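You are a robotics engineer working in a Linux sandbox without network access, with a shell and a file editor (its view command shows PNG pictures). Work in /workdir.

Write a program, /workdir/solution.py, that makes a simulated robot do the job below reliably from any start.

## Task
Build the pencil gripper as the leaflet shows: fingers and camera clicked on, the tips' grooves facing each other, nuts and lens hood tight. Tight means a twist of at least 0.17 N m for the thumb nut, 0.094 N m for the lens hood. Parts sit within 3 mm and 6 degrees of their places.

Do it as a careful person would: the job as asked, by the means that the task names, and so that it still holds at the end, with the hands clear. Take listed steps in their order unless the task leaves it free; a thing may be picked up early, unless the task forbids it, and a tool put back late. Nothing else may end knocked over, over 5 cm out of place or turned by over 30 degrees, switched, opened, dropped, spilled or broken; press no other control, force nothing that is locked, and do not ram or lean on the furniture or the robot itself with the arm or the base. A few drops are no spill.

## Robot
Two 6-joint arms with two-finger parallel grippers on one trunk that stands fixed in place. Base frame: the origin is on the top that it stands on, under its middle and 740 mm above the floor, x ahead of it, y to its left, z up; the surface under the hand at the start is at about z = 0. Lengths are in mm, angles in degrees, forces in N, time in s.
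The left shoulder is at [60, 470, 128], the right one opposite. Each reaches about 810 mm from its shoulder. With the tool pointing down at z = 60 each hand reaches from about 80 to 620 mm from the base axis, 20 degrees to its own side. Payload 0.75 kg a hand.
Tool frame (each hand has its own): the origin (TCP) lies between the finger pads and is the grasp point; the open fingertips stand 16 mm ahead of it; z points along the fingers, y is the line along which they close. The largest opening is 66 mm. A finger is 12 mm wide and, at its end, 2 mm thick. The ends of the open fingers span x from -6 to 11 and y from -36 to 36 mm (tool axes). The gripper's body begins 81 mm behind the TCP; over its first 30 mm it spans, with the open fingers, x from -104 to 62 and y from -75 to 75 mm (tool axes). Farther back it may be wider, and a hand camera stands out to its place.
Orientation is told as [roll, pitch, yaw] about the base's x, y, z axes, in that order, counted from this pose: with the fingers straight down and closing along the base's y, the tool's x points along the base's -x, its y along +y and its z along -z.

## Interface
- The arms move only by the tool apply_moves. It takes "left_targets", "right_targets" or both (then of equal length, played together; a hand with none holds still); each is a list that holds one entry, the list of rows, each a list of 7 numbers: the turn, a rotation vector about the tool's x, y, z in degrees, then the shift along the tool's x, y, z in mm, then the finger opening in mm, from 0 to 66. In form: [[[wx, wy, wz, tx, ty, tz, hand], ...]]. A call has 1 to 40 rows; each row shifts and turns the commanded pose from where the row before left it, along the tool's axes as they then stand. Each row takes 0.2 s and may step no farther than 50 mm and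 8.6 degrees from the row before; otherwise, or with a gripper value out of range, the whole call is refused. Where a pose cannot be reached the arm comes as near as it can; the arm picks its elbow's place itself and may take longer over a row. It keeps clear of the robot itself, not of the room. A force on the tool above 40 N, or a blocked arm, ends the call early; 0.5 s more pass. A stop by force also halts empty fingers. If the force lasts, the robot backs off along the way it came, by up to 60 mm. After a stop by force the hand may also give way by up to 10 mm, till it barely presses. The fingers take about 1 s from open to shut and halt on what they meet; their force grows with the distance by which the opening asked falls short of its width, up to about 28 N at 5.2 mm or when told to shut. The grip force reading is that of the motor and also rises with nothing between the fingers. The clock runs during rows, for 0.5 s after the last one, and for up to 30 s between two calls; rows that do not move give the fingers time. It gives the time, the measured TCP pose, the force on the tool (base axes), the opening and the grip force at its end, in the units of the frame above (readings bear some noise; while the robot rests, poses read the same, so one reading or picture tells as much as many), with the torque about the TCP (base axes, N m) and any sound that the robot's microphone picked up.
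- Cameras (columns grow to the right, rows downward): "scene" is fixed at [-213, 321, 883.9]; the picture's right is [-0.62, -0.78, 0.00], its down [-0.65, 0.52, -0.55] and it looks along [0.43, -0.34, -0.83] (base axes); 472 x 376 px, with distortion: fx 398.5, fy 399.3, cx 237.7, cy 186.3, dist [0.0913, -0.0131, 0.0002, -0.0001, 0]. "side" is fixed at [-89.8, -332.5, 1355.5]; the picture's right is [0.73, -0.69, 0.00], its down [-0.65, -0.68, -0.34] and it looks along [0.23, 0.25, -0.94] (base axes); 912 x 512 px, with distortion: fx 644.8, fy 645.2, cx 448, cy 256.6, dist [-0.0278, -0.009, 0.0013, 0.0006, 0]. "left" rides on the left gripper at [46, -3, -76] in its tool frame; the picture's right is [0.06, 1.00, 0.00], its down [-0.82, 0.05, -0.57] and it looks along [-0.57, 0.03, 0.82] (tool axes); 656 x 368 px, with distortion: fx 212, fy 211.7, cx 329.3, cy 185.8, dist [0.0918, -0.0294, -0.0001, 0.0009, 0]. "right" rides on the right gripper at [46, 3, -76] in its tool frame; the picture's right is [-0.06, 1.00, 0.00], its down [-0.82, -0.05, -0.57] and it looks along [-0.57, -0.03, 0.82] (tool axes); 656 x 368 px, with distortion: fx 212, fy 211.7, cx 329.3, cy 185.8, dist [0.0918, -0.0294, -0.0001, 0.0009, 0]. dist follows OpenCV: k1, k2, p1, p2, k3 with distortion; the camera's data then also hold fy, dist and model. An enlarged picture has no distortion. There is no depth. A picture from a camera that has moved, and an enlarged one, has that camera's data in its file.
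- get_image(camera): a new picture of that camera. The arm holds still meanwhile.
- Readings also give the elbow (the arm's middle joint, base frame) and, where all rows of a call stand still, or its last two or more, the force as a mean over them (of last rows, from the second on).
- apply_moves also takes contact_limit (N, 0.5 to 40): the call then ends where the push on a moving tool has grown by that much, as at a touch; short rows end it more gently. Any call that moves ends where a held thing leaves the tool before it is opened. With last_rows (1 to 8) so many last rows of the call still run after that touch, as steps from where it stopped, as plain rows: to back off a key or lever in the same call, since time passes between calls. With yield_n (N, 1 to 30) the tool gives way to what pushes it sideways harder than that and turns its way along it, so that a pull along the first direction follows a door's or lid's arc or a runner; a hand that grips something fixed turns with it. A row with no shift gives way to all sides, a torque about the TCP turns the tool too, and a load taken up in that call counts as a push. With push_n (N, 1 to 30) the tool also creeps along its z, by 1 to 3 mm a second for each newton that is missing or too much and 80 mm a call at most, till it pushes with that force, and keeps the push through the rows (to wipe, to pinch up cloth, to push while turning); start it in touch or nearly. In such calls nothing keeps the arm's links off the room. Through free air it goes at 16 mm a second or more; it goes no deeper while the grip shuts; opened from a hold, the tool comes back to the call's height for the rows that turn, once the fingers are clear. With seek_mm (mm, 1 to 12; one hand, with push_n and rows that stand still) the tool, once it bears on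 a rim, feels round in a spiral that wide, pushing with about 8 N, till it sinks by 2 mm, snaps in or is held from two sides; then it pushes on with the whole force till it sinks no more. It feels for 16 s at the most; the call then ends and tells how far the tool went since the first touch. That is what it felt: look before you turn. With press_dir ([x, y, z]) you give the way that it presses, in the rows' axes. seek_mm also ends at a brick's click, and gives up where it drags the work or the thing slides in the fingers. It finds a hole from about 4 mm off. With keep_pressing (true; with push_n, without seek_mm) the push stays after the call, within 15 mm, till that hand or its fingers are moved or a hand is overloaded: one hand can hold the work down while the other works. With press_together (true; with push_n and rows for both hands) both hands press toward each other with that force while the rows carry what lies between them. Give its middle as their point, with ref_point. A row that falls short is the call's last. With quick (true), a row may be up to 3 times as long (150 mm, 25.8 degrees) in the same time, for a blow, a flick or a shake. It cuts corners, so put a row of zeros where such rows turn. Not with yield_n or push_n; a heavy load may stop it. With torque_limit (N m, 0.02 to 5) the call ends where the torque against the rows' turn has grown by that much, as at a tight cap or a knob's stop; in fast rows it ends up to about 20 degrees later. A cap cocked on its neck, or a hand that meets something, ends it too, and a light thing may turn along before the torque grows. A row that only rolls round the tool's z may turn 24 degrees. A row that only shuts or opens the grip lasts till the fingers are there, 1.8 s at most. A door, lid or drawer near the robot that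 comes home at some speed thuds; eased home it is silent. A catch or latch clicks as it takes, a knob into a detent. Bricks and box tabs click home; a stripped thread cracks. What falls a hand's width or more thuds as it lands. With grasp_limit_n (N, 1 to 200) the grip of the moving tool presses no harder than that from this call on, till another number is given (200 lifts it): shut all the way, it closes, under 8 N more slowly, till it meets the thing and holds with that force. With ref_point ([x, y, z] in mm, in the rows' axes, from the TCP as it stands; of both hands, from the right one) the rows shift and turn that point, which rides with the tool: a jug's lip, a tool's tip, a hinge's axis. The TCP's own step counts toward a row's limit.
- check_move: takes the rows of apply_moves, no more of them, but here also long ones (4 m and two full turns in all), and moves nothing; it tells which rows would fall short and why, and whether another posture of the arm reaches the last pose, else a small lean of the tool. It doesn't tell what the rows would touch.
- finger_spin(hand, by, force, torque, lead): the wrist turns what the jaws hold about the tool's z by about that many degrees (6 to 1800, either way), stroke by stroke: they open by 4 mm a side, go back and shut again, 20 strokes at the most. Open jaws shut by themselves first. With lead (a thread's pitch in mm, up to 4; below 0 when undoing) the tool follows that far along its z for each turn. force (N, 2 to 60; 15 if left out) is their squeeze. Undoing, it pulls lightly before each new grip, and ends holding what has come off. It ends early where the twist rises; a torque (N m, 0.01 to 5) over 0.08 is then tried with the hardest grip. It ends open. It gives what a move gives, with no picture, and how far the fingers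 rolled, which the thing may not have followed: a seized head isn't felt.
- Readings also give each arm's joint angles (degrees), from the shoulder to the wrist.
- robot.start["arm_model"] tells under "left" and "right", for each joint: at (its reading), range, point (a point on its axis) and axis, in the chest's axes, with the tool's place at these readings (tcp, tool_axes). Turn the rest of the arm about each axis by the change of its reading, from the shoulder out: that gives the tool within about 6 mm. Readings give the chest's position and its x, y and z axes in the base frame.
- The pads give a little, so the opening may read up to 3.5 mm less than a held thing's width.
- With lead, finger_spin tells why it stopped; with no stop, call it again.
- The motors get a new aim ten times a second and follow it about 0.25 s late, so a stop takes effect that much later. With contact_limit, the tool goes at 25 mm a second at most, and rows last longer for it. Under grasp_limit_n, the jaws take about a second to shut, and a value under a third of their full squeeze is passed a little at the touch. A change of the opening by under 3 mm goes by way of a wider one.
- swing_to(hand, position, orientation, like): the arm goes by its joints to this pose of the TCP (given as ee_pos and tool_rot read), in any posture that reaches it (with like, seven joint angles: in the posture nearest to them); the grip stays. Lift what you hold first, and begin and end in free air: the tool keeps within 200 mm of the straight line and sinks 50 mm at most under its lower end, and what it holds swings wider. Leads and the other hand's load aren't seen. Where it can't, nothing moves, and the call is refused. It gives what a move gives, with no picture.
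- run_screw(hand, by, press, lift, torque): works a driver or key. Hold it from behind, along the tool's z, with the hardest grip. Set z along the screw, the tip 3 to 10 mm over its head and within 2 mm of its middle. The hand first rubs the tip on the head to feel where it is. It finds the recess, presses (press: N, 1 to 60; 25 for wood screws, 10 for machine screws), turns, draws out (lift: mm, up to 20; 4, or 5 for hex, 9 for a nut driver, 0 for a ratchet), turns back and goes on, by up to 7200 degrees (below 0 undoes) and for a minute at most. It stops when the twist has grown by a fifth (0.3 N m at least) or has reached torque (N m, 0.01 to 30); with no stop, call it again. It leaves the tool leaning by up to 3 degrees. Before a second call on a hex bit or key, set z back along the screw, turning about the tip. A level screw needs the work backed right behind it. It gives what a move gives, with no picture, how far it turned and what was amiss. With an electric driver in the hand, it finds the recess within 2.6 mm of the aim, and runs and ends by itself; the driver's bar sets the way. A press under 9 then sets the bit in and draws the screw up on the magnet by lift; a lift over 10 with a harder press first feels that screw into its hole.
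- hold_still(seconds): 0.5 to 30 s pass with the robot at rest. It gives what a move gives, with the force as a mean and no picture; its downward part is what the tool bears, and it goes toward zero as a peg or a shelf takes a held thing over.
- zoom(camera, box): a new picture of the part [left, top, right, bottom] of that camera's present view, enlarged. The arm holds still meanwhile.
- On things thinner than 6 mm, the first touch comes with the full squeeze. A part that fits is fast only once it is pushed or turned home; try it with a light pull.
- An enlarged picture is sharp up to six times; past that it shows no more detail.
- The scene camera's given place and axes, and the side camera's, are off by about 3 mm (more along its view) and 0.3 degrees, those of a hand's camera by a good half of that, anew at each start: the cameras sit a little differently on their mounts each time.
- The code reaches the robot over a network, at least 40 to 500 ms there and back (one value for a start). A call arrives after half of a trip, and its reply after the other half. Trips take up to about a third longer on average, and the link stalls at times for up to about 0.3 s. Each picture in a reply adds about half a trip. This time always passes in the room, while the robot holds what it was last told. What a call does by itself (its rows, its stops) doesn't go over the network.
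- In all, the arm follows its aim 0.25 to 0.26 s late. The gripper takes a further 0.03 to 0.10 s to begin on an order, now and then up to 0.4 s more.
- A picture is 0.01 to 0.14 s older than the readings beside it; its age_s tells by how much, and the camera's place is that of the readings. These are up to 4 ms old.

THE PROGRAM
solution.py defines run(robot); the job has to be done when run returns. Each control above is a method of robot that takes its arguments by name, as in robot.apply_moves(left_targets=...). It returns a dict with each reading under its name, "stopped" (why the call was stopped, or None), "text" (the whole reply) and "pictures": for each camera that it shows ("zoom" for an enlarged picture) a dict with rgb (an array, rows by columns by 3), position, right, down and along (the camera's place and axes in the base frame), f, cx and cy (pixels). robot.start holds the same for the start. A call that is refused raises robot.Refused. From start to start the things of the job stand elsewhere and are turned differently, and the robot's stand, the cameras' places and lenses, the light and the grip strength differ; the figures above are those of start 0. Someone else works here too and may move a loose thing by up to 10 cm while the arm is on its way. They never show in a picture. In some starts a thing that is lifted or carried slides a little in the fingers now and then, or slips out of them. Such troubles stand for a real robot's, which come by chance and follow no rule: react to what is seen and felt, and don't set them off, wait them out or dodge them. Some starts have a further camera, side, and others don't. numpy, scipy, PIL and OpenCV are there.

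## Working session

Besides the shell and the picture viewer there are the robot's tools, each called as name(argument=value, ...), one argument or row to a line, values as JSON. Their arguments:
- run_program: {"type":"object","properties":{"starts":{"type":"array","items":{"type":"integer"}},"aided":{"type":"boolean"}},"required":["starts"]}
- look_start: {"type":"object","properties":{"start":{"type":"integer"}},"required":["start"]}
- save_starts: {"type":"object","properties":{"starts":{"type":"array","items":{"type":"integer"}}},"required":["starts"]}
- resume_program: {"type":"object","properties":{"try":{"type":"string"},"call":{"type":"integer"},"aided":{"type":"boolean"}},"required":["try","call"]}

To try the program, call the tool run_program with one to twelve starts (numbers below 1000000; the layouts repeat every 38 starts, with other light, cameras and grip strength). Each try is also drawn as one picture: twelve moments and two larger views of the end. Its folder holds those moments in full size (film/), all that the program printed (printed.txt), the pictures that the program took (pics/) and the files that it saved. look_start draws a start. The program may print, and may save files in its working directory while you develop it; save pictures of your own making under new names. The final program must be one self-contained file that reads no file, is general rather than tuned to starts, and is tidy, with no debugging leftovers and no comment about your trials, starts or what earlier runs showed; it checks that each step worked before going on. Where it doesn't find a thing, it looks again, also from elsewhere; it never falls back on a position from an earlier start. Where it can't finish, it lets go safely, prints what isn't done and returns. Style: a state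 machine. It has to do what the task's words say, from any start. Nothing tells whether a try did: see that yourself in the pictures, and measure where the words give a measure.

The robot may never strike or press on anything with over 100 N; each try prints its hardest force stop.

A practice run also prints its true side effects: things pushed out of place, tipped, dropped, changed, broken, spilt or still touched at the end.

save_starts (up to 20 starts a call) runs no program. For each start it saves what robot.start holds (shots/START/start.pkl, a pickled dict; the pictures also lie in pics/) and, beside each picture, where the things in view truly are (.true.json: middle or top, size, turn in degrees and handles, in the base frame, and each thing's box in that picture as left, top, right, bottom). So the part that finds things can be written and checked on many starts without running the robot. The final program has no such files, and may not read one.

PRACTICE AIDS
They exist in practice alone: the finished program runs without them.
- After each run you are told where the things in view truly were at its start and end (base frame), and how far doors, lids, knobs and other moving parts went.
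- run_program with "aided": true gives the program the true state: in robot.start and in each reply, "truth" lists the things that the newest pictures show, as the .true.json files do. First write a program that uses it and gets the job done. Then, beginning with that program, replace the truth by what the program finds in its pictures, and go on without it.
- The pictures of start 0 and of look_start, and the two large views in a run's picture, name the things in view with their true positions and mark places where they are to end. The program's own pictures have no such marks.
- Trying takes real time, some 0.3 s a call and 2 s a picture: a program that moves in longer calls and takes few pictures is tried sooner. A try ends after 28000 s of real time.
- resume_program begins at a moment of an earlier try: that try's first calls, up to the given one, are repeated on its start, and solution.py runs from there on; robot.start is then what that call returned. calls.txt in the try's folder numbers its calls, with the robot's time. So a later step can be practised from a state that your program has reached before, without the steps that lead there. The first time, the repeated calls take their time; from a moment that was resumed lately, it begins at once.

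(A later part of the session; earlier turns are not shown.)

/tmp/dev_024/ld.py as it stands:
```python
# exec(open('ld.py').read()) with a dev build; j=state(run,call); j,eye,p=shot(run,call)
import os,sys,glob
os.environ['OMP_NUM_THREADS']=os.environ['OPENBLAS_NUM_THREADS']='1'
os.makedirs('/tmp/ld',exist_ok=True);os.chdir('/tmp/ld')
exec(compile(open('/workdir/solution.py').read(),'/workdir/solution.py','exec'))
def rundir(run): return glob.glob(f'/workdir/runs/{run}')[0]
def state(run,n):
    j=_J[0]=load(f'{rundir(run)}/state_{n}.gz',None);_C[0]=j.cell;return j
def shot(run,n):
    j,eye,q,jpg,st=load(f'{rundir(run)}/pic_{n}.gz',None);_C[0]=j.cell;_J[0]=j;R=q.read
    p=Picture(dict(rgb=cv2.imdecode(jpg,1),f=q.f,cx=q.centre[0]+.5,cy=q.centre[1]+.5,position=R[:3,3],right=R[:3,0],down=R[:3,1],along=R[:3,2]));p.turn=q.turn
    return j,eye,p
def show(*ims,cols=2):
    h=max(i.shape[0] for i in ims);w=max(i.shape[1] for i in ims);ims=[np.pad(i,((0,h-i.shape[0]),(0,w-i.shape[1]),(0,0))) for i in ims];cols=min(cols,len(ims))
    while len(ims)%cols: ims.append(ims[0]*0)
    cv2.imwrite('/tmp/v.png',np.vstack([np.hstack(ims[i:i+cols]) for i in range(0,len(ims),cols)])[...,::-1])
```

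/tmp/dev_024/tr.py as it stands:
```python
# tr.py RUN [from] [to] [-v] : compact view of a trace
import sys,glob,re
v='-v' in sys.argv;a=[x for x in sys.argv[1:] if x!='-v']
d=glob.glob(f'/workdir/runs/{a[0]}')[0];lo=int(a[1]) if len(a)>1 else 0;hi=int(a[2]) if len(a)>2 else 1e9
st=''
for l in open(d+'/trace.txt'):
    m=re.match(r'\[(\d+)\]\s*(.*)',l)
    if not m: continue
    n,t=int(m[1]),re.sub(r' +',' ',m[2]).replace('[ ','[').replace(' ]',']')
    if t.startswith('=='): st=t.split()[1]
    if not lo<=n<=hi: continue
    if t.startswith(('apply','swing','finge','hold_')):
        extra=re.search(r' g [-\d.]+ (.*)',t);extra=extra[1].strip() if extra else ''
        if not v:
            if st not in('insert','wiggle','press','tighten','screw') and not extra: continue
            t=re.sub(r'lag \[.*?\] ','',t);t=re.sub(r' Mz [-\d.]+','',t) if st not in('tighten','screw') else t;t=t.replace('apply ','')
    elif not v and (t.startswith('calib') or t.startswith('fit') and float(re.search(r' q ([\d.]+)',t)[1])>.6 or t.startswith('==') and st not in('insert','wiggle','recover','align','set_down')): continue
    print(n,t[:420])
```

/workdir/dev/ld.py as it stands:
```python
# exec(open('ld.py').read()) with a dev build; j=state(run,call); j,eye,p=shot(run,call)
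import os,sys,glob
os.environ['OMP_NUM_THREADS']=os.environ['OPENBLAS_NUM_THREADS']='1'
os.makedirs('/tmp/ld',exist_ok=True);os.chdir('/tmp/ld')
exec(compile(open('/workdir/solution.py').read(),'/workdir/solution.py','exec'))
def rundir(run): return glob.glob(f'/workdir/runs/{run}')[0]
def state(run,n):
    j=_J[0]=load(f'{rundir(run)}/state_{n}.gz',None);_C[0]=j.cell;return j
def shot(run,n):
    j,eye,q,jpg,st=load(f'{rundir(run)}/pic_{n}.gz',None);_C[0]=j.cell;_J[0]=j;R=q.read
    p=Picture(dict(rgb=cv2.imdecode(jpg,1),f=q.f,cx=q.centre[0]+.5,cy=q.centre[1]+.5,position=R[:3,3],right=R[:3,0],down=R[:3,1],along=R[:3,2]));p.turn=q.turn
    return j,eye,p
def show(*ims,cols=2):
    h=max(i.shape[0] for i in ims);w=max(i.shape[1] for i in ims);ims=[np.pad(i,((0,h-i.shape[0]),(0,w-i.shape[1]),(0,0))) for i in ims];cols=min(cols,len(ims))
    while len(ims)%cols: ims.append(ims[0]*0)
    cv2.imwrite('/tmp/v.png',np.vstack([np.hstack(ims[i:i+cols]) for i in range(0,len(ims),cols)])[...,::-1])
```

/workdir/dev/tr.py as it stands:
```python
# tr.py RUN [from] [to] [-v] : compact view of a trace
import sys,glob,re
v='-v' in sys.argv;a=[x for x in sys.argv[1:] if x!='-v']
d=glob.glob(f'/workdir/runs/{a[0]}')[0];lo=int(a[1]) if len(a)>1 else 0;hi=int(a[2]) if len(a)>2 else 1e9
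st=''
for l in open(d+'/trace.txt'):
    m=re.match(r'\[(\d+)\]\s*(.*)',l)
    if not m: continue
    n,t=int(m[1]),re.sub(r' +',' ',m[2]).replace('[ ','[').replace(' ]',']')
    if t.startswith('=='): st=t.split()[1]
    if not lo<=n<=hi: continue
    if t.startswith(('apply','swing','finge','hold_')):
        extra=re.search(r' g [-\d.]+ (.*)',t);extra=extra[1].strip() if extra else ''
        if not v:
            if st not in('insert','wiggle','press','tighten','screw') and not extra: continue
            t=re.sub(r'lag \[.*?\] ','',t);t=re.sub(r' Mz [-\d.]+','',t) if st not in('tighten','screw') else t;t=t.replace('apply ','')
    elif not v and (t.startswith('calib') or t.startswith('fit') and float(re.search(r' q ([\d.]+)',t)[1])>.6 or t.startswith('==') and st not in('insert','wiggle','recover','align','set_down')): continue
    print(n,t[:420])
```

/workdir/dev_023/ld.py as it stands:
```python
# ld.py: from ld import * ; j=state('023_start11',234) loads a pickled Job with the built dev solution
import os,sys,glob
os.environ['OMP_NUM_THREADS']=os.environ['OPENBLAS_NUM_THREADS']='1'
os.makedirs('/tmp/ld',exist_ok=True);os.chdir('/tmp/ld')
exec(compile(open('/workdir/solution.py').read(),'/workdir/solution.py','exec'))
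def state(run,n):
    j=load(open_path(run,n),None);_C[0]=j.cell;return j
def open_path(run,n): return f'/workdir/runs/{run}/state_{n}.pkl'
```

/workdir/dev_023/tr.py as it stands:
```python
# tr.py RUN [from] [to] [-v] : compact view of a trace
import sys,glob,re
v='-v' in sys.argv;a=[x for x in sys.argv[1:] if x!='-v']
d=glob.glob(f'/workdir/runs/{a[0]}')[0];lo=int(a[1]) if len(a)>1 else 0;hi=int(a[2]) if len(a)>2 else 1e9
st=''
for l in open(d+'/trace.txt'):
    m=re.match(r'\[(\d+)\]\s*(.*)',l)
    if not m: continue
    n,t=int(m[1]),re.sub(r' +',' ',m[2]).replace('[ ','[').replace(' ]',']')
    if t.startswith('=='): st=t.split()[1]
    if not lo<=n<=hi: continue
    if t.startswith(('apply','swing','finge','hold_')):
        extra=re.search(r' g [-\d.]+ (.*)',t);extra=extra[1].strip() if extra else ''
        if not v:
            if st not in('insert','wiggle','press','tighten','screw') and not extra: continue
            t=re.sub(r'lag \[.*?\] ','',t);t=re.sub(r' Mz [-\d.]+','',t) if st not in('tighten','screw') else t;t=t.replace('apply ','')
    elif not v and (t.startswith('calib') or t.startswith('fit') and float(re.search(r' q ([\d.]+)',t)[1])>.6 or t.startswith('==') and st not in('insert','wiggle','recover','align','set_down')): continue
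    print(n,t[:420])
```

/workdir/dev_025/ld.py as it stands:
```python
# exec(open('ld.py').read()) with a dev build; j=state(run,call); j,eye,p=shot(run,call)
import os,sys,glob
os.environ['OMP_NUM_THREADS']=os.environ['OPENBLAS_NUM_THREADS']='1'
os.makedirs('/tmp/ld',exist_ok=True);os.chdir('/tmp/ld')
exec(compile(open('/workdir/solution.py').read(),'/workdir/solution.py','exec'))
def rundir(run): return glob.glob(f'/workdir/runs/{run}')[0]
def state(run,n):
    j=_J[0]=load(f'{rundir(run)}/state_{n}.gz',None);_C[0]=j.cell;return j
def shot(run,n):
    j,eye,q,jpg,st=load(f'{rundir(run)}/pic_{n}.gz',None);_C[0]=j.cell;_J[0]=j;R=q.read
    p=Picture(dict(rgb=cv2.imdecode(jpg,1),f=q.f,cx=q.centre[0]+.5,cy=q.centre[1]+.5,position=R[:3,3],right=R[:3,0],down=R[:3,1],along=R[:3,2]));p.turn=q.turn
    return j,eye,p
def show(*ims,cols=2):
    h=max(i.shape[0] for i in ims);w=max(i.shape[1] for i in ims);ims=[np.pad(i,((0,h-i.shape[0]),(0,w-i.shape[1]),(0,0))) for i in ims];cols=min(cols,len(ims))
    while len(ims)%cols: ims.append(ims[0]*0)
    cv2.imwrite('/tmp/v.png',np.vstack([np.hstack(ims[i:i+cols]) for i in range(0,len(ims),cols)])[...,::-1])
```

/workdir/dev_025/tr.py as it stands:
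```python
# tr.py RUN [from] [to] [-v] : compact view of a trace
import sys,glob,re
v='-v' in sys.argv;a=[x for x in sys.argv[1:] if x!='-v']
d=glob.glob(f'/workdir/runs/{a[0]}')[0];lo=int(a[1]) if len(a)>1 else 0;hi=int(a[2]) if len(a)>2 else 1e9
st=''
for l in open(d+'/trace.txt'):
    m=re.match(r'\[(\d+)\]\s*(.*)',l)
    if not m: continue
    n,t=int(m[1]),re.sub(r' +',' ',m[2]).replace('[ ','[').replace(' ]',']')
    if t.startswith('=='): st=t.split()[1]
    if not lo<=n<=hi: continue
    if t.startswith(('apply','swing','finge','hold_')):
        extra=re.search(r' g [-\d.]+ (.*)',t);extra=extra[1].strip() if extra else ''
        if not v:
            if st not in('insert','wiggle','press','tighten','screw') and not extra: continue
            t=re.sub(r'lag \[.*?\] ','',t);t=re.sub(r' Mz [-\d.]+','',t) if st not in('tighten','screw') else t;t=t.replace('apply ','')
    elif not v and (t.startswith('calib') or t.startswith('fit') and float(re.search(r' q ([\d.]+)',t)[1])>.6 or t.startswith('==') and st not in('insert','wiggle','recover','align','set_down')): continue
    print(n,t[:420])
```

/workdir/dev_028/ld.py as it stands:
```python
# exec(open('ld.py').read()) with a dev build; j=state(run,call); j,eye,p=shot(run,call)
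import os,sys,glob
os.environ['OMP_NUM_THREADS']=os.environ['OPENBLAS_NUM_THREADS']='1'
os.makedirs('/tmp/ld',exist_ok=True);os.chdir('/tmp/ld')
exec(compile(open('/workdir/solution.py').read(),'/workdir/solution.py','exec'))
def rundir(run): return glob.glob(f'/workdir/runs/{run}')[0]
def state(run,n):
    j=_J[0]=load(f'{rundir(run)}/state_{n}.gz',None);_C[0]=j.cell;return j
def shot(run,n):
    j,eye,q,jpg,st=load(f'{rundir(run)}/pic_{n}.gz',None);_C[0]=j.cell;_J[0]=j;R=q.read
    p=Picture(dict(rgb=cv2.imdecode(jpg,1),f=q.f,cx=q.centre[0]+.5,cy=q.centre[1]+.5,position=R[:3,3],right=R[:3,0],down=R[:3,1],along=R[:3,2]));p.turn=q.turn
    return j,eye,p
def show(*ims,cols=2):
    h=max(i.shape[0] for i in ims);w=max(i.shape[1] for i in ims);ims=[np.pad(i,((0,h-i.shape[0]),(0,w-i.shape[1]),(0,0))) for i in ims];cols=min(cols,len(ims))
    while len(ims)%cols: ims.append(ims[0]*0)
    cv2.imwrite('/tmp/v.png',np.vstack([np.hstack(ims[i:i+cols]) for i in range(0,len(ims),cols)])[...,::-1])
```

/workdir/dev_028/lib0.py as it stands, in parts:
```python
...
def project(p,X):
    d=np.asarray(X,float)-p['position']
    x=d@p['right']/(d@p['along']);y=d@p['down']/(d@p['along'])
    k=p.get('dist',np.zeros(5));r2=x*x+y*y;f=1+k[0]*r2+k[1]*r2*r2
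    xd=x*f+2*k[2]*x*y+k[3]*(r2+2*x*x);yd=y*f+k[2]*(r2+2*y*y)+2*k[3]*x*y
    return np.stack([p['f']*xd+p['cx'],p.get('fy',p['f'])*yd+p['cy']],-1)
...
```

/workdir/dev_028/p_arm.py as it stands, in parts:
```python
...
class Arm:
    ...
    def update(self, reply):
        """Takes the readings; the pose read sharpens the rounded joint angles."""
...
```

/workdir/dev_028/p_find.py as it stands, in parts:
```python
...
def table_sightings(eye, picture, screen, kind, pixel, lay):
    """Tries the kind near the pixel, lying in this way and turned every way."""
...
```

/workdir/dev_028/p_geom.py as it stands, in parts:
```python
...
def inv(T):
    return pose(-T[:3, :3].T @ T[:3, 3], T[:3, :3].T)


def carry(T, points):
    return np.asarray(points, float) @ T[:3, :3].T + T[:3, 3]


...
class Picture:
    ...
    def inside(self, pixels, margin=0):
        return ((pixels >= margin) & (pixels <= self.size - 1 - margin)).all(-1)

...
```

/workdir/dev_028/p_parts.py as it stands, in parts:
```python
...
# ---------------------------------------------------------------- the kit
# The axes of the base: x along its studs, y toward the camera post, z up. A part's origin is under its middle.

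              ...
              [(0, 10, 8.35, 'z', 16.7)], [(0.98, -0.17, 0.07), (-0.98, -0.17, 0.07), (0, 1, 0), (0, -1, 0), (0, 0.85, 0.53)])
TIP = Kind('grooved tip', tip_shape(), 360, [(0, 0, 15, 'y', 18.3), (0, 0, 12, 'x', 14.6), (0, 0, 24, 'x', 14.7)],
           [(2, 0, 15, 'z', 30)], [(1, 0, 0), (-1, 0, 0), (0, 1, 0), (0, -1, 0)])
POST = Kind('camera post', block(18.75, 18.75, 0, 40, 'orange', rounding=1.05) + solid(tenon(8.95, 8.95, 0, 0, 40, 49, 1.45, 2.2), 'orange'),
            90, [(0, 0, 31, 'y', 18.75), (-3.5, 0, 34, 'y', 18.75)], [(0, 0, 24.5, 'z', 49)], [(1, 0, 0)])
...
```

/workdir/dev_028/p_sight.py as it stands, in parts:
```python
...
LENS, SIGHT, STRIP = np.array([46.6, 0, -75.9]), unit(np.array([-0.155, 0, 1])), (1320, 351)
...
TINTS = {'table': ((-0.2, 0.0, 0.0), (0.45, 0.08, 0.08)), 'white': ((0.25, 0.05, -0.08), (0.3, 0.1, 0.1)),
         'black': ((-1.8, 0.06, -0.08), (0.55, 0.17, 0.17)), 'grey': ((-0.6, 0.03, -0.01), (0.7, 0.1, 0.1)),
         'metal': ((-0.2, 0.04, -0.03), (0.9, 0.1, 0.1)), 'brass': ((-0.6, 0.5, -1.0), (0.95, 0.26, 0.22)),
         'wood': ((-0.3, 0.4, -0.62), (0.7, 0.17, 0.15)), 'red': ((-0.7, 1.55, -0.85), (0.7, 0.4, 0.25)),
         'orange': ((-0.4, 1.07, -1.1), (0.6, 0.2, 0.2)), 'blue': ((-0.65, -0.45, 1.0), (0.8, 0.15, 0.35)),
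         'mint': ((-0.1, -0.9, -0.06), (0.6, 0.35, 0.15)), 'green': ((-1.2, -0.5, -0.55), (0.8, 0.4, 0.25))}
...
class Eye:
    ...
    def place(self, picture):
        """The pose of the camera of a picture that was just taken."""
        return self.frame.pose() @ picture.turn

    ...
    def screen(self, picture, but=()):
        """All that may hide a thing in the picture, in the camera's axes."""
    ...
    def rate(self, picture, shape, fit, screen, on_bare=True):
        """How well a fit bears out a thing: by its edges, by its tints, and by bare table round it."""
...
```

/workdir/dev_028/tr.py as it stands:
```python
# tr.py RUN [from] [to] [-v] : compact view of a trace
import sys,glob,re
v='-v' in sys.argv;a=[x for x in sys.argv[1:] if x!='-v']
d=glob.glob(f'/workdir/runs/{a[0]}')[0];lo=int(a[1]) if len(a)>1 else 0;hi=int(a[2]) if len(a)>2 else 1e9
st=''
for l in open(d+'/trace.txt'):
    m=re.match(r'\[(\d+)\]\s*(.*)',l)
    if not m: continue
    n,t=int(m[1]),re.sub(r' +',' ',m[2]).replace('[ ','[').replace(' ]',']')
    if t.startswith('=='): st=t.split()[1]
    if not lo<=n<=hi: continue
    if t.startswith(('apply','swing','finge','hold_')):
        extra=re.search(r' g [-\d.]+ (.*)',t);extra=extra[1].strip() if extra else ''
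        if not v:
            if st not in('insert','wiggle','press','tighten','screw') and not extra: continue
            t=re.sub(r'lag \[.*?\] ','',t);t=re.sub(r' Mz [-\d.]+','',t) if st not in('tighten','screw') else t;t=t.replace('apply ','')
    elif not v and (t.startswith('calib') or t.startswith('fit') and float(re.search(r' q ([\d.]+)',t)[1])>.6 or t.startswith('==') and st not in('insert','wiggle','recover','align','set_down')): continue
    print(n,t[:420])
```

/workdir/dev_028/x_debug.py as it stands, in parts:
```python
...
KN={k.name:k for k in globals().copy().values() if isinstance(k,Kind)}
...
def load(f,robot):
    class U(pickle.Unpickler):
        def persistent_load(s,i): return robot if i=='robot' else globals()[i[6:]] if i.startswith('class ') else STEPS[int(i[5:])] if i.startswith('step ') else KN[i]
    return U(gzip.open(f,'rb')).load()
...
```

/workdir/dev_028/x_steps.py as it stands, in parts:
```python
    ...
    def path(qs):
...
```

```bash
cd /workdir/dev; export OMP_NUM_THREADS=1; cat > sv.py <<'E'
# sv.py 'RUNGLOB' : survey result against the truth of the layout
import sys,glob,re,json,os,numpy as np,collections
need=dict(base=1,board=1,motor=1,ring=1,shell=1,guide=1,pinion=1,jaw=2,cover=1,bearing=1,nut=2,finger=2,tip=2,post=1,camera=1,hood=1)
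def check(s,things):
    T=[(t['name'].split()[-1],*t['centre'][:2]) for t in json.load(open(f'/workdir/shots/{s%38}/pics/000_side.true.json' if os.path.exists(f'/workdir/shots/{s%38}/pics/000_side.true.json') else f'/workdir/shots/{s%38}/pics/000_scene.true.json'))['things']]
    miss=[t for t in T if t[0] in need and not any(n==t[0] and np.hypot(x-t[1],y-t[2])<22 for n,x,y,_ in things)]
    c=collections.Counter(n for n,*_ in things)
    return 'lack',[k for k in need if c[k]<need[k]],'unmatched truth',miss,'poor',[t for t in things if t[3]<.62]
if __name__=='__main__':
  for g in sys.argv[1:]:
    for d in sorted(glob.glob('/workdir/runs/'+g)):
        s=int(d.split('start')[1]);l=next((l for l in open(d+'/trace.txt') if '   things' in l),None)
        if l: print(os.path.basename(d),*check(s,eval(l.split('things')[1])))
E
python sv.py '025*' '028*'; cat tfind.py; cat replay.py; ls ../runs/028_start34/pics | head; cat ../runs/028_start34/calls.txt | head -20
```

```text
025_start17 lack [] unmatched truth [] poor [('base', 265, 47, 0.48), ('bearing', 301, -240, 0.58)]
025_start18 lack [] unmatched truth [] poor [('bearing', 185, -277, 0.6)]
025_start19 lack ['tip'] unmatched truth [('tip', 286.0, -402.0)] poor []
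025_start20 lack [] unmatched truth [] poor []
025_start21 lack [] unmatched truth [] poor [('nut', 293, -231, 0.53)]
025_start22 lack [] unmatched truth [] poor []
025_start23 lack ['pinion'] unmatched truth [('pinion', 460.0, -127.0)] poor []
025_start24 lack [] unmatched truth [] poor [('bearing', 415, 77, 0.61)]
025_start25 lack [] unmatched truth [] poor [('cover', 422, 409, 0.58), ('bearing', 530, 172, 0.53)]
025_start26 lack [] unmatched truth [] poor [('bearing', 255, -157, 0.54)]
025_start27 lack [] unmatched truth [] poor []
025_start28 lack [] unmatched truth [] poor [('bearing', 190, -15, 0.57)]
028_start17 lack [] unmatched truth [] poor [('bearing', 302, -241, 0.58)]
028_start18 lack [] unmatched truth [] poor [('bearing', 185, -277, 0.56)]
028_start25 lack [] unmatched truth [] poor [('bearing', 532, 172, 0.54)]
028_start29 lack [] unmatched truth [] poor []
028_start30 lack ['jaw'] unmatched truth [('jaw', 294.0, -368.0)] poor [('bearing', 291, -227, 0.57), ('hood', 356, -292, 0.52)]
028_start31 lack [] unmatched truth [] poor []
028_start32 lack ['nut'] unmatched truth [('nut', 189.0, -329.0)] poor []
028_start33 lack [] unmatched truth [] poor [('bearing', 191, 79, 0.54)]
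028_start34 lack ['post'] unmatched truth [('tip', 486.0, -326.0), ('post', 395.0, 192.0)] poor [('bearing', 291, -155, 0.6)]
028_start35 lack [] unmatched truth [] poor [('bearing', 451, 126, 0.51)]
028_start36 lack [] unmatched truth [] poor []
028_start37 lack ['jaw'] unmatched truth [('jaw', 450.0, -170.0)] poor [('finger', 160, -160, 0.61), ('nut', 96, -119, 0.58)]
from replay import *
import p_find
ALL=[BASE]+list(dict.fromkeys(s.kind for s in STEPS))
sel=[int(x) for x in sys.argv[1:] if x.isdigit()]
for f in recs():
    S=int(f.split('start')[1].split('/')[0])
    if sel and S not in sel: continue
    t0=time.process_time();ims=[];views=[]
    for job,n,a,p in panoramas(f,[2,1,3,0,4,7,6,8,5,9]):
        c=job.cell;see_again(a.eye,p);scan(a.eye,p,job.unsure());ims.append((n,overlay(p,a.eye,c.things)));views.append((a,a.joints,p))
    cv2.imwrite(f'/tmp/f_{S}.jpg',np.vstack([np.hstack([dict(ims)[i+5],dict(ims)[i]]) for i in range(4,-1,-1)])[...,::-1])
    G=c.ground;job.prune()
    for a,q,p in views: G.mark(a.eye,p,a.pose_at(q)@a.camera.local@p.turn)
    job.prune();pickle.dump(dict(things=[(t.kind.name,t.pose()) for t in c.lying()],seen=G.seen,bare=G.bare),open(f'/workdir/dev/layouts/{S}.pkl','wb'))
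    im=np.dstack([np.minimum(G.height*3,255),G.bare*90,G.seen*90]).astype(np.uint8);im=cv2.resize(im,None,fx=2,fy=2,interpolation=0)
    for t in c.things: cv2.polylines(im,[((cv2.convexHull(carry(t.pose(),t.shape().corners())[:,:2].astype(np.float32))[:,0]-G.CORNER)/2)[:,::-1].astype(np.int32)],True,(255,255,255))
    cv2.imwrite(f'/tmp/g_{S}.png',im[::-1,::-1][70:480,140:-140,::-1])
    out=[];left=c.lying();worst=1;errs=[]
    for t in job.truth:
        k=KN[t['name']];T=true_pose(t);m=[x for x in left if x.kind is k and norm(x.pose()[:3,3]-T[:3,3])<25]
        if not m: out.append(f"MISSED {k.name} {t['centre']}");continue
        left.remove(m[0]);worst=min(worst,m[0].score);errs.append(norm(m[0].pose()[:3,3]-T[:3,3]))
        dy=wrap(yaw_of(m[0].pose())-t['yaw'],k.period) if k.period else 0
        if abs(dy)>6: out.append(f'YAW {k.name} {dy:.0f}')
    for k in (BASE,FINGER,CAMERA,HOOD):
        m=sorted([x for x in left if x.kind is k],key=lambda x:-x.score)
        if not m: out.append('MISSED '+k.name);continue
        left.remove(m[0]);out.append(f'{k.name.split()[-1]} {m[0].score:.2f}'+(f' {m[0].pose()[:2,3].round()} {yaw_of(m[0].pose()):.1f}' if k is BASE else ''))
    out+=[f'EXTRA {x.kind.name} {x.pose()[:2,3].round()} {x.score:.2f}' for x in left]
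    print(S,'%.0fs worst %.2f err %.1f'%(time.process_time()-t0,worst,max(errs)),'; '.join(out),flush=True)
# offline replay of recorded surveys
import pickle,glob,sys,time
from p_job import *
np.set_printoptions(precision=2,suppress=True,linewidth=200)
KN={k.name:k for k in KINDS}
KN.update({'gripper motor':MOTOR,'wrist camera':CAMERA})
class Robot:
    class Refused(Exception): pass
    def __init__(s,start): s.start=start
    def zoom(s,**k): return s.queue.pop(0)
def recs(): return sorted(glob.glob('/workdir/runs/*/rec.pkl'),key=lambda f:int(f.split('start')[1].split('/')[0]))
def truths(start,REC):
    T={}
    for r in [start]+[x[2] for x in REC]:
        for t in r.get('truth',[]): T[(t['name'],tuple(t['centre']))]=t
    return list(T.values())
def true_pose(t):
    k=KN[t['name']];return at(*t['centre'][:2],-k.rest.low[2] if k.rest else 0,t['yaw'])@at(*-k.centre[:2])
def panoramas(f,order=None):
    start,REC=pickle.load(open(f,'rb'));R=Robot(start);job=Job(R);c=job.cell;job.truth=truths(start,REC)
    for a,x in zip(c.arms,REC[:2]): R.queue=[x[2]];a.eye.see_fingers()
    i=2;L=[]
    while i<len(REC):
        name,k,r=REC[i]
        if name=='zoom': L.append((k['camera'],last,[x[2] for x in REC[i:i+3]]));i+=3
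        else: last=r;i+=1
    for n in order or range(len(L)):
        side,last,q=L[n]
        for a in c.arms: a.update(last)
        R.queue=list(q);a=c.arms[side=='right']
        yield job,n,a,a.eye.panorama()
def overlay(p,eye,things,im=None,col=(0,255,255)):
    im=(255*(p.rgb/255.)**.7).astype(np.uint8) if im is None else im
    for t in things:
        X=inv(eye.frame.pose()@p.turn)@t.pose();pts=outline(t.shape(),X,p,None,2)[0]
        for u,v in p.project(carry(X,pts)).round().astype(int):
            if 0<=v<im.shape[0] and 0<=u<im.shape[1]: im[v,u]=col
    return im
000_left.json
000_left.png
000_right.json
000_right.png
000_scene.json
000_scene.png
000_side.json
000_side.png
001_zoom.json
001_zoom.png
1 0.4 s zoom
2 2.9 s apply_moves
3 4.2 s swing_to
4 4.7 s zoom
5 6.8 s apply_moves
6 8.0 s swing_to
7 13.6 s apply_moves
8 14.8 s swing_to
9 17.4 s apply_moves
10 18.6 s swing_to
11 19.1 s zoom
12 20.0 s zoom
13 20.8 s zoom
14 34.5 s apply_moves
15 35.8 s swing_to
16 36.4 s zoom
17 37.2 s zoom
18 38.1 s zoom
19 50.9 s apply_moves
20 52.2 s swing_to
```

```bash
cd /workdir/dev; export OMP_NUM_THREADS=1; cat > /tmp/col2.py <<'E'
exec(open('/workdir/dev/ld.py').read())
import re,json
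old=dict(TINTS);new=dict(TINTS,red=((-0.7,1.85,-1.03),(0.7,0.22,0.16)),orange=((-0.55,1.13,-1.15),(0.65,0.2,0.18)))
for d in sorted(glob.glob('/workdir/runs/%s_*'%sys.argv[1])):
    run=os.path.basename(d);s=int(run.split('start')[1])%38
    f=f'/workdir/shots/{s}/pics/000_side.true.json';f=f if os.path.exists(f) else f.replace('side','scene')
    T=[(KN[t['name']],np.array(t['centre'])) for t in json.load(open(f))['things'] if t['name'] in('grooved tip','camera post')]
    res=[[] for _ in T]
    for n in sorted(int(x.split('_')[-1][:-3]) for x in glob.glob(d+'/pic_*.gz'))[:10]:
        j,eye,p=shot(run,n)
        if p.size[0]!=STRIP[0]: continue
        j.cell.things=[t for t in j.cell.things if t.kind not in(TIP,POST)];screen=eye.screen(p)
        for r,(k,c) in zip(res,T):
            px=p.project(carry(inv(eye.place(p)),c+(4,-3,0)))
            if not p.inside(px,25): continue
            row=[]
            for kind in (k,TIP if k is POST else POST):
                S=list(table_sightings(eye,p,screen,kind,px,kind.lays[0]))
                for tints in(old,new):
                    TINTS.update(tints);row.append(max([eye.rate(p,kind.shape,x.fit,screen) for x in S],default=0))
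            r.append(row)
    print(run,' | '.join(k.name[-4:]+' own %.2f>%.2f other %.2f>%.2f'%tuple(np.max(r,0)) for r,(k,c) in zip(res,T) if r),flush=True)
E
python /tmp/col2.py 025 > /tmp/o1.txt & python /tmp/col2.py 028; wait; cat /tmp/o1.txt
```

```text
028_start17  tip own 0.74>0.74 other 0.02>0.02 |  tip own 0.69>0.69 other 0.02>0.02 | post own 0.82>0.82 other 0.58>0.08
028_start18  tip own 0.88>0.88 other 0.06>0.07 |  tip own 0.74>0.74 other 0.02>0.02 | post own 0.78>0.78 other 0.40>0.03
028_start25  tip own 0.76>0.75 other 0.05>0.06 |  tip own 0.76>0.76 other 0.02>0.02 | post own 0.87>0.67 other 0.59>0.02
028_start29  tip own 0.72>0.72 other 0.02>0.02 |  tip own 0.69>0.69 other 0.04>0.04 | post own 0.82>0.82 other 0.39>0.03
028_start30  tip own 0.73>0.73 other 0.05>0.06 |  tip own 0.74>0.74 other 0.03>0.04 | post own 0.91>0.78 other 0.65>0.02
028_start31  tip own 0.79>0.79 other 0.02>0.03 |  tip own 0.83>0.83 other 0.05>0.06 | post own 0.74>0.74 other 0.46>0.14
028_start32  tip own 0.83>0.83 other 0.04>0.04 |  tip own 0.70>0.70 other 0.07>0.08 | post own 0.81>0.56 other 0.45>0.01
028_start33  tip own 0.33>0.33 other 0.02>0.03 |  tip own 0.77>0.77 other 0.02>0.03 | post own 0.82>0.82 other 0.38>0.03
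028_start34  tip own 0.84>0.84 other 0.03>0.04 |  tip own 0.75>0.73 other 0.04>0.04 | post own 0.89>0.76 other 0.47>0.03
028_start35  tip own 0.85>0.85 other 0.03>0.03 |  tip own 0.84>0.84 other 0.03>0.04 | post own 0.88>0.83 other 0.52>0.03
028_start36  tip own 0.74>0.74 other 0.05>0.06 |  tip own 0.85>0.85 other 0.08>0.09 | post own 0.85>0.85 other 0.44>0.10
028_start37  tip own 0.43>0.43 other 0.02>0.02 |  tip own 0.74>0.74 other 0.05>0.05 | post own 0.76>0.76 other 0.43>0.07
025_start17  tip own 0.76>0.76 other 0.02>0.02 |  tip own 0.69>0.69 other 0.02>0.03 | post own 0.82>0.82 other 0.57>0.08
025_start18  tip own 0.88>0.88 other 0.06>0.07 |  tip own 0.74>0.74 other 0.02>0.02 | post own 0.80>0.80 other 0.32>0.02
025_start19  tip own 0.03>0.00 other 0.00>0.00 |  tip own 0.81>0.81 other 0.01>0.02 | post own 0.82>0.84 other 0.52>0.17
025_start20  tip own 0.87>0.87 other 0.04>0.04 |  tip own 0.73>0.73 other 0.06>0.06 | post own 0.84>0.83 other 0.34>0.02
025_start21  tip own 0.87>0.86 other 0.09>0.09 |  tip own 0.72>0.72 other 0.07>0.07 | post own 0.90>0.84 other 0.43>0.02
025_start22  tip own 0.86>0.86 other 0.04>0.04 |  tip own 0.79>0.79 other 0.03>0.03 | post own 0.86>0.75 other 0.73>0.02
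025_start23  tip own 0.75>0.75 other 0.01>0.02 |  tip own 0.79>0.79 other 0.02>0.02 | post own 0.81>0.81 other 0.60>0.03
025_start24  tip own 0.72>0.72 other 0.04>0.05 |  tip own 0.86>0.86 other 0.03>0.03 | post own 0.78>0.50 other 0.66>0.01
025_start25  tip own 0.74>0.74 other 0.04>0.05 |  tip own 0.72>0.72 other 0.02>0.02 | post own 0.86>0.65 other 0.59>0.02
025_start26  tip own 0.77>0.77 other 0.03>0.03 |  tip own 0.67>0.67 other 0.03>0.03 | post own 0.72>0.72 other 0.63>0.04
025_start27  tip own 0.82>0.82 other 0.03>0.03 |  tip own 0.88>0.88 other 0.02>0.03 | post own 0.83>0.83 other 0.47>0.23
025_start28  tip own 0.80>0.78 other 0.09>0.10 |  tip own 0.81>0.81 other 0.10>0.11 | post own 0.79>0.83 other 0.42>0.07
```

```bash
cd /workdir/dev; python tr.py 028_start32 155 180 -v | cut -c1-170 | head -24;  python tr.py 028_start32 1290 1345 -v | cut -c1-190
```

```text
155 fit left base q 0.84 n 3990 f 539 moved [-0.08 -0.08 0.12 0.02 0.01 0.04] 
155 proof 0.57
155 fit left motor q 0.75 n 1044 f 539 moved [0.57 -0.38 1.12 0.08 0.47 -0.49] 
155 MOUNTED motor [0.21 -0.34 0.04 0.12 0.43 -0.45] base [321.17 0.69 0.01] -90.29
155 calib left [0.19 0.03 -0.2 0.1 -1.04 -2.03] [-0.77 2.42 0.21 0.02 0.11 -0.02] [0.55 0.27 -0.96 -0.09 -0.04 -0.05] [0.04 -0.07 0.01 -0.01 0.02 0.03]
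155 == choose 2 cpu 69
155 == approach 2 cpu 69
155 plan left light ring [194. 56. -0.] tilt 0 cost 1.2 lean 0 w 56.0 open 66.0 64 yaw -139 
156 apply l 40 [204.4 46.5 94.6] lag [1.41 -0.01 5.52 -0.04 -5.59 -21.88] F [3.3 -10.9 0.7] Mz 0.0 w 66.1 g 0.1 
157 apply l 13 [191.4 53.2 66.3] lag [0.05 -0.38 0.32 0.08 -0.5 -0.1] F [0.6 -1.2 3.] Mz 0.03 w 66.1 g 0.1 
158 swing l 0 [190.8 53.3 66.1] lag [0.06 -1.62 -0.24 -0.02 -0.15 0.07] F [-0.5 0.5 -1.7] Mz -0.03 w 66.1 g 0.1 
159 fit left light ring q 0.71 n 2143 f 364 moved [-0.07 -0.01 -0.07 0.02 0.32 0.] 
160 == grasp 2 cpu 70
160 plan left light ring [194. 56. -0.] tilt 0 cost 0.7 lean 0 w 56.0 open 66.0 64 yaw -139 
161 apply l 5 [192.2 54. 59.3] lag [-0.02 -0.25 -0.12 0.17 0.11 0.19] F [0.1 -0.8 3.1] Mz -0.03 w 66.1 g 0.0 
162 apply l 8 [190.2 53.2 21.5] lag [0.04 -0.36 0.07 -0.29 -0.09 0.2] F [0. -0.7 3.] Mz 0.04 w 66.1 g 0.1 
163 apply l 3 [191.6 53.9 19.2] lag [0.06 -0.24 -0.31 -0.22 0.18 0.48] F [0.1 -0.2 2.9] Mz 0.01 w 66.1 g 0.1 
164 apply l 1 [191.6 54. 19.1] lag [0.05 -1.53 -0.26 0.18 -0.03 -0.01] F [1.7 -1.7 -1.1] Mz 0.02 w 66.1 g 0.0 
165 apply l 3 [190.7 53.8 18.5] lag [0.01 -1.49 -0.45 0.01 0.27 -0.2] F [1.8 -4.4 -0.8] Mz -0.01 w 0.0 g 25.3 
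165 == recover 2 cpu 70 the grip on the light ring is not as wide as it should be
165 == back_off 2 cpu 70
166 apply l 1 [190.7 53.8 18.5] lag [0.07 -1.52 -0.25 0.07 -0.02 0.08] F [1.1 -0.9 -1.] Mz -0.04 w 0.0 g 25.8 
167 apply l 3 [189.5 53.7 17.8] lag [-0.1 -1.53 -0.42 0.14 0.21 -0.12] F [0.9 -1.4 -1.8] Mz -0.01 w 60.5 g 0.1 
168 apply l 9 [189.2 54. 64.2] lag [0.03 -2.33 -0.86 0.12 0.39 -0.28] F [0.6 -0.1 -3.7] Mz -0.04 w 60.5 g 0.1 
1290 swing r 0 [368.2 0.6 129.6] lag [0.03 -1.44 -0.48 0.04 0.17 -0.05] F [-2.7 -4.5 -2.5] h 110.5 Mz 0.01 w 20.6 g 32.4 
1291 fit right lens hood q 0.67 n 307 f 212 moved [1.06 -0.11 -2.48 -0.31 -0.24 -0.47] 
1291 fit right base q 0.96 n 184 f 212 moved [-0.02 -0.3 -0.42 -0.04 -0.04 -0.01] 
1291 fit right slotted cover q 0.74 n 482 f 212 moved [-0.16 0.1 -0.57 0.12 -0.18 0.03] 
1291 fit right camera q 0.69 n 145 f 212 moved [0.32 0.04 -0.03 0.8 0.42 0.14] 
1291 == align 18 cpu 268
1292 apply r 2 [369. 0. 124.2] lag [-0.01 -2.41 -0.99 0.06 0.5 0.05] F [6.6 11.6 1.8] h 102.9 Mz 0.01 w 20.6 g 33.1 
1293 apply r 3 [368.7 1.1 125.6] lag [0.05 -1.43 0.03 -0.06 -0.46 -0.01] F [-6. -9.2 -3.1] h 104.4 Mz -0.02 w 20.6 g 33.3 
1294 apply r 3 [369.8 3. 131.2] lag [-0. -1.47 0.91 -0.19 -0.63 0.] F [-6. -9.7 -2.4] h 109.9 Mz -0.01 w 20.6 g 33.2 
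1295 apply r 3 [369.1 1.3 120.1] lag [0.02 -0.69 -0.26 -0.2 -0.08 -0.02] F [-5.5 -8.8 -1.7] h 98.8 Mz 0.02 w 20.6 g 32.6 
1296 apply r 3 [369.3 1.8 121.9] lag [-0.01 -3.17 -0.06 -0.02 -0.26 -0.01] F [-0.9 -1.4 -4.1] h 100.6 Mz 0.02 w 20.6 g 33.5 
1297 apply r 3 [370.2 1.4 125.7] lag [0.01 -3.18 0.35 0.06 -0.4 -0.01] F [-1. -1.9 -4.4] h 104.5 Mz 0.03 w 20.6 g 32.9 
1298 apply r 3 [369. 1.5 121.9] lag [0.04 -1.48 -1.38 -0.08 0.68 -0.01] F [8.2 14.1 3.3] h 100.7 Mz -0.05 w 20.6 g 33.0 
1299 apply r 3 [369.1 1.9 127.2] lag [-0. -3.32 0.66 -0.17 -0.71 -0.03] F [3.4 5.1 -1.6] h 106.0 Mz -0.03 w 20.6 g 33.0 
1300 fit right lens hood q 0.56 n 1045 f 678 moved [-0.71 0.09 1.46 0.67 0.36 -0.2] 
1300 fit right base q 0.92 n 522 f 678 moved [0.02 -0.27 -0.29 -0.12 0.03 0.02] 
1300 fit right slotted cover q 0.83 n 150 f 678 moved [0.03 -0.03 -0.29 -0.02 -0.06 0.17] 
1300 fit right camera q 0.77 n 580 f 678 moved [0.11 -0.28 1.06 0.35 0.04 -0.] 
1301 apply r 3 [368. 1.8 124.3] lag [-0.02 -0.01 -1.01 -0.05 0.18 0.01] F [1.9 2.8 2.8] h 103.8 Mz -0.04 w 20.6 g 32.9 
1302 apply r 3 [370. 1.9 129.3] lag [-0. -1.67 0.65 0.01 -0.91 -0.03] F [-1.8 -3.6 -1.4] h 108.7 Mz 0.01 w 20.6 g 33.6 
1303 apply r 3 [369.4 2.2 128.2] lag [-0.04 -2.46 -0.63 0.06 0.05 -0.02] F [10. 16.5 2.8] h 107.6 Mz -0.01 w 20.6 g 32.8 
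1304 apply r 3 [368.9 1.4 126.6] lag [-0.02 0.14 -0.76 -0.09 0.35 -0.02] F [1.4 2.2 2.9] h 106.0 Mz 0.0 w 20.6 g 32.9 
1305 fit right lens hood q 0.55 n 1045 f 673 moved [-0.42 0.07 0.87 -0.03 0.3 0.36] 
1305 fit right base q 0.94 n 492 f 673 moved [-0.08 -0.17 -0.31 -0.1 0.05 -0.02] 
1305 fit right slotted cover q 0.82 n 138 f 673 moved [0.02 -0.01 -0.18 -0.01 -0.05 0.14] 
1305 fit right camera q 0.65 n 569 f 673 moved [0.07 -0.6 1.16 -0.23 0.12 -0.27] 
1306 apply r 3 [368.6 0.7 115.3] lag [-0. 0.54 -1.88 -0.02 0.85 0.01] F [-2. -2.7 1.3] h 95.0 Mz -0.02 w 20.6 g 32.9 
1306 == insert 18 cpu 269
1306 part vs seat [-0.88 -0.59 2.55 -0.74 0.41 0.52] in hand [0.04 0.01 -0.77 0.15 0.15 -0.39]
1306 == press 18 cpu 269
1306 part vs seat [-0.88 -0.59 2.55 -0.74 0.41 0.52] in hand [0.04 0.01 -0.77 0.15 0.15 -0.39]
1307 apply r 5 [369.9 0.5 115.5] lag [-0.01 -2.12 -0.71 0.04 -0.13 0.36] F [2.9 5.1 -0.9] h 95.2 Mz 0.03 w 20.6 g 33.4 
1307 == start_thread 18 cpu 269
1307 part vs seat [0.52 -0.75 2.75 0.36 -0.39 0.22] in hand [0.04 0.01 -0.77 0.15 0.15 -0.39]
1308 apply r 1 [369.7 0.1 115.5] lag [-0.01 -1.47 -0.48 0.01 -0.15 -0.08] F [-6.4 -11.1 -6.3] h 95.2 Mz 0.0 w 20.6 g 32.6 
1309 apply r 3 [369.9 0.1 115.9] lag [0.01 -1.44 -0.45 -0.04 -0.14 -0.07] F [-6.5 -10. -5.2] h 95.6 Mz -0.01 w 20.6 g 33.2 
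1310 apply r 6 [369.8 0.1 117.9] lag [0. -1.48 0.01 -0.02 -0.53 0.45] F [-2.8 -6.2 -0.9] h 97.6 Mz 0.06 w 20.6 g 33.8 {'torque_limit': 0.08}
1311 apply r 1 [369.7 -0.1 118.3] lag [-0.02 -1.49 -0.35 -0.01 -0.19 -0.01] F [-8.5 -13.1 -7.] h 98.1 Mz 0.13 w 20.6 g 33.3 
1312 apply r 3 [369.7 -0.1 118.6] lag [-0.01 -1.46 -0.35 -0.01 -0.21 -0.01] F [-7. -11.5 -5.6] h 98.3 Mz 0.06 w 20.6 g 32.8 
1313 apply r 1 [369.7 -0.1 118.7] lag [-0.01 -1.49 -0.41 -0.01 -0.07 -0.01] F [-5.1 -7.4 -4.] h 98.5 Mz 0.02 w 20.6 g 32.8 
1314 apply r 3 [369.8 0.2 120.8] lag [-0.02 -1.45 -0.09 -0.01 -0.27 -0.] F [-5.7 -9. -3.7] h 100.5 Mz 0.01 w 29.7 g 0.0 
1314 == run_down 18 cpu 269
1315 apply r 3 [369.8 0.1 120.6] lag [-0.02 -1.46 -0.1 -0.01 -0.27 -0.] F [4.5 7.7 2.6] Mz -0.03 w 29.7 g 0.1 
1316 apply r 4 [370. 0.2 121.3] lag [-0.02 -1.46 0.03 0.07 -0.33 -0.09] F [2.3 3.7 1.7] Mz -0.04 w 29.7 g 0.1 
1317 apply r 3 [371.6 2.7 109.9] lag [0.09 -1.21 1.1 0.05 -0.79 0.01] F [-10.3 -16.4 -3.9] Mz 0.02 w 29.7 g 0.1 
1318 apply r 3 [371.2 0.1 116.6] lag [0.15 -3.29 1.02 0.17 -0.93 0.26] F [-3.2 -4.2 -4.6] Mz -0.02 w 29.7 g 0.1 
1319 apply r 3 [373. 2.7 113.4] lag [0.3 -1.05 1.08 0.01 -0.77 0.2] F [-5.5 -8.9 -0.8] Mz -0.03 w 29.7 g 0.0 
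1320 apply r 3 [370.9 3.3 126.1] lag [0.14 -2.48 3.4 0.1 -2.12 0.15] F [-6.8 -11.9 -2.9] Mz -0.03 w 29.7 g 0.0 
1321 apply r 3 [371.6 4. 125.1] lag [0.05 -2.38 3.26 0.01 -2.14 0.11] F [-8.9 -14.6 -3.6] Mz 0.01 w 29.7 g 0.2 
1322 apply r 1 [371.9 4.8 125.1] lag [-0. -1.71 -0.45 0.04 -0.02 0.] F [-0.8 -0.5 -1.3] Mz 0.0 w 29.7 g 0.1 
1323 apply r 3 [372. 4.9 125.4] lag [-0. -1.68 -0.46 0.01 0.03 0.] F [-0.5 -1.5 -0.9] Mz -0.02 w 29.7 g 0.0 
1324 apply r 3 [372.7 5.9 132.7] lag [0. -2.19 1.97 0.02 -1.22 -0.01] F [1.2 1.6 1.7] Mz -0.03 w 0.0 g 25.5 
1324 == recover 18 cpu 270 the fingers missed the lens hood
1324 == back_off 18 cpu 270
1325 apply r 1 [373.3 7.5 137.5] lag [-0.01 -1.97 0.99 0.01 -0.68 -0.] F [2.7 4.4 3.] Mz -0.05 w 0.0 g 25.8 
1326 apply r 3 [373.3 7.5 137.6] lag [-0.01 -2.01 1.09 0.01 -0.75 0.07] F [0.1 -0.1 0.3] Mz -0.02 w 26.9 g 0.1 
1327 apply r 9 [374.2 8.7 183.1] lag [0.04 -1.49 1.33 -0.02 -0.9 0.19] F [-7.2 -14.3 -5.] Mz 0.03 w 26.9 g 0.1 
1327 == verify 18 cpu 270
1328 apply r 3 [374.4 8.9 183.6] lag [0.04 -1.55 1.54 0. -0.96 0.16] F [-7.9 -13.7 -5.2] Mz 0.07 w 66.1 g 0.1 
1329 swing r 0 [374.5 9.6 182.4] lag [0.02 -1.67 -0.76 -0.07 0.16 -0.07] F [5.4 9.6 3.6] Mz -0.03 w 66.1 g 0.1 
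1330 fit right base q 0.84 n 732 f 764 moved [-0.08 0.01 -0.37 -0.04 0.05 -0.03] 
1330 proof 0.75
1330 fit right lens hood q 0.78 n 822 f 764 moved [0.53 0.19 2.62 0.32 0.11 -0.37] 
1330 == return_to_thread 18 cpu 270
1331 apply r 9 [371.2 2.1 158.5] lag [0.07 -1.56 1.69 0.11 -0.98 0.13] F [-5.6 -10.1 -2.9] Mz 0.0 w 30.1 g 0.0 
1332 swing r 0 [371.5 2. 155.5] lag [0.01 -2. -0.55 0.13 -0.11 -0.02] F [6. 9.8 2.1] Mz 0.03 w 30.1 g 0.0 
1333 apply r 13 [369. 1.8 115.] lag [0.1 -2.46 -0.48 0.04 0.07 -0.14] F [10.4 19.5 2.6] Mz -0.04 w 30.1 g 0.0 
1333 == run_down 18 cpu 270
1334 apply r 3 [368.9 1.8 115.1] lag [0.09 -2.45 -0.48 0.04 0.06 -0.14] F [10.1 17.1 3.1] Mz -0.05 w 30.1 g 0.0 
1335 apply r 2 [368.7 1.5 114.] lag [0.1 -2.39 -0.8 0.05 0.22 -0.24] F [6.2 10.1 0.6] Mz -0.01 w 30.1 g 0.0 
1336 apply r 3 [368.9 1.3 114.5] lag [0.08 -2.35 -0.79 0.16 0.18 -0.11] F [3. 4.4 -0.5] Mz 0.02 w 19.9 g 33.2 
1337 apply r 7 [369.4 0.9 120.4] lag [0.13 -2.33 0.32 0.18 -0.75 0.32] F [-4.1 -7. -3.1] Mz 0.05 w 19.9 g 33.3 {'torque_limit': 0.08}
1338 apply r 3 [369.2 2.5 122.7] lag [0.04 -2.35 0.78 0.16 -0.77 0.3] F [0.4 -0.4 -1.2] Mz -0.06 w 29.7 g 0.1 
1339 apply r 4 [368.5 2.9 119.1] lag [0.03 -2.24 -0.11 -0.02 -0.06 -0.26] F [9.5 15.5 2.5] Mz -0.05 w 29.7 g 0.1 
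1340 apply r 3 [369.8 1.9 115.3] lag [0.02 -0.47 -0.25 -0.02 0.23 0.05] F [-2.5 -4.9 0.3] Mz 0.0 w 29.7 g 0.0 
1341 apply r 3 [369.8 1.7 114.6] lag [0.02 -0.42 -0.35 0.03 0.34 -0.02] F [2.2 3.6 3.4] Mz 0.01 w 29.7 g 0.1 
1342 apply r 1 [370. 1.7 117.] lag [0.02 -1.84 0.24 0.11 -0.52 0.] F [0.3 0.5 0.1] Mz -0.01 w 29.7 g 0.1 
1343 apply r 3 [370.4 1.6 117.] lag [0.02 -1.85 0.25 0.2 -0.5 0.] F [4. 6.5 1.8] Mz -0.01 w 29.7 g 0.1 
1344 apply r 3 [370.2 1.9 116.3] lag [0.09 -1.78 -0.03 -0.09 -0.22 -0.02] F [7.8 12.6 5.5] Mz -0.03 w 20.6 g 32.9 
1345 apply r 6 [370.9 0.7 116.6] lag [0.13 -1.72 -0.08 0.14 -0.36 0.2] F [0.9 -1.4 -0.1] Mz 0.01 w 20.3 g 32.9 {'torque_limit': 0.08}
```

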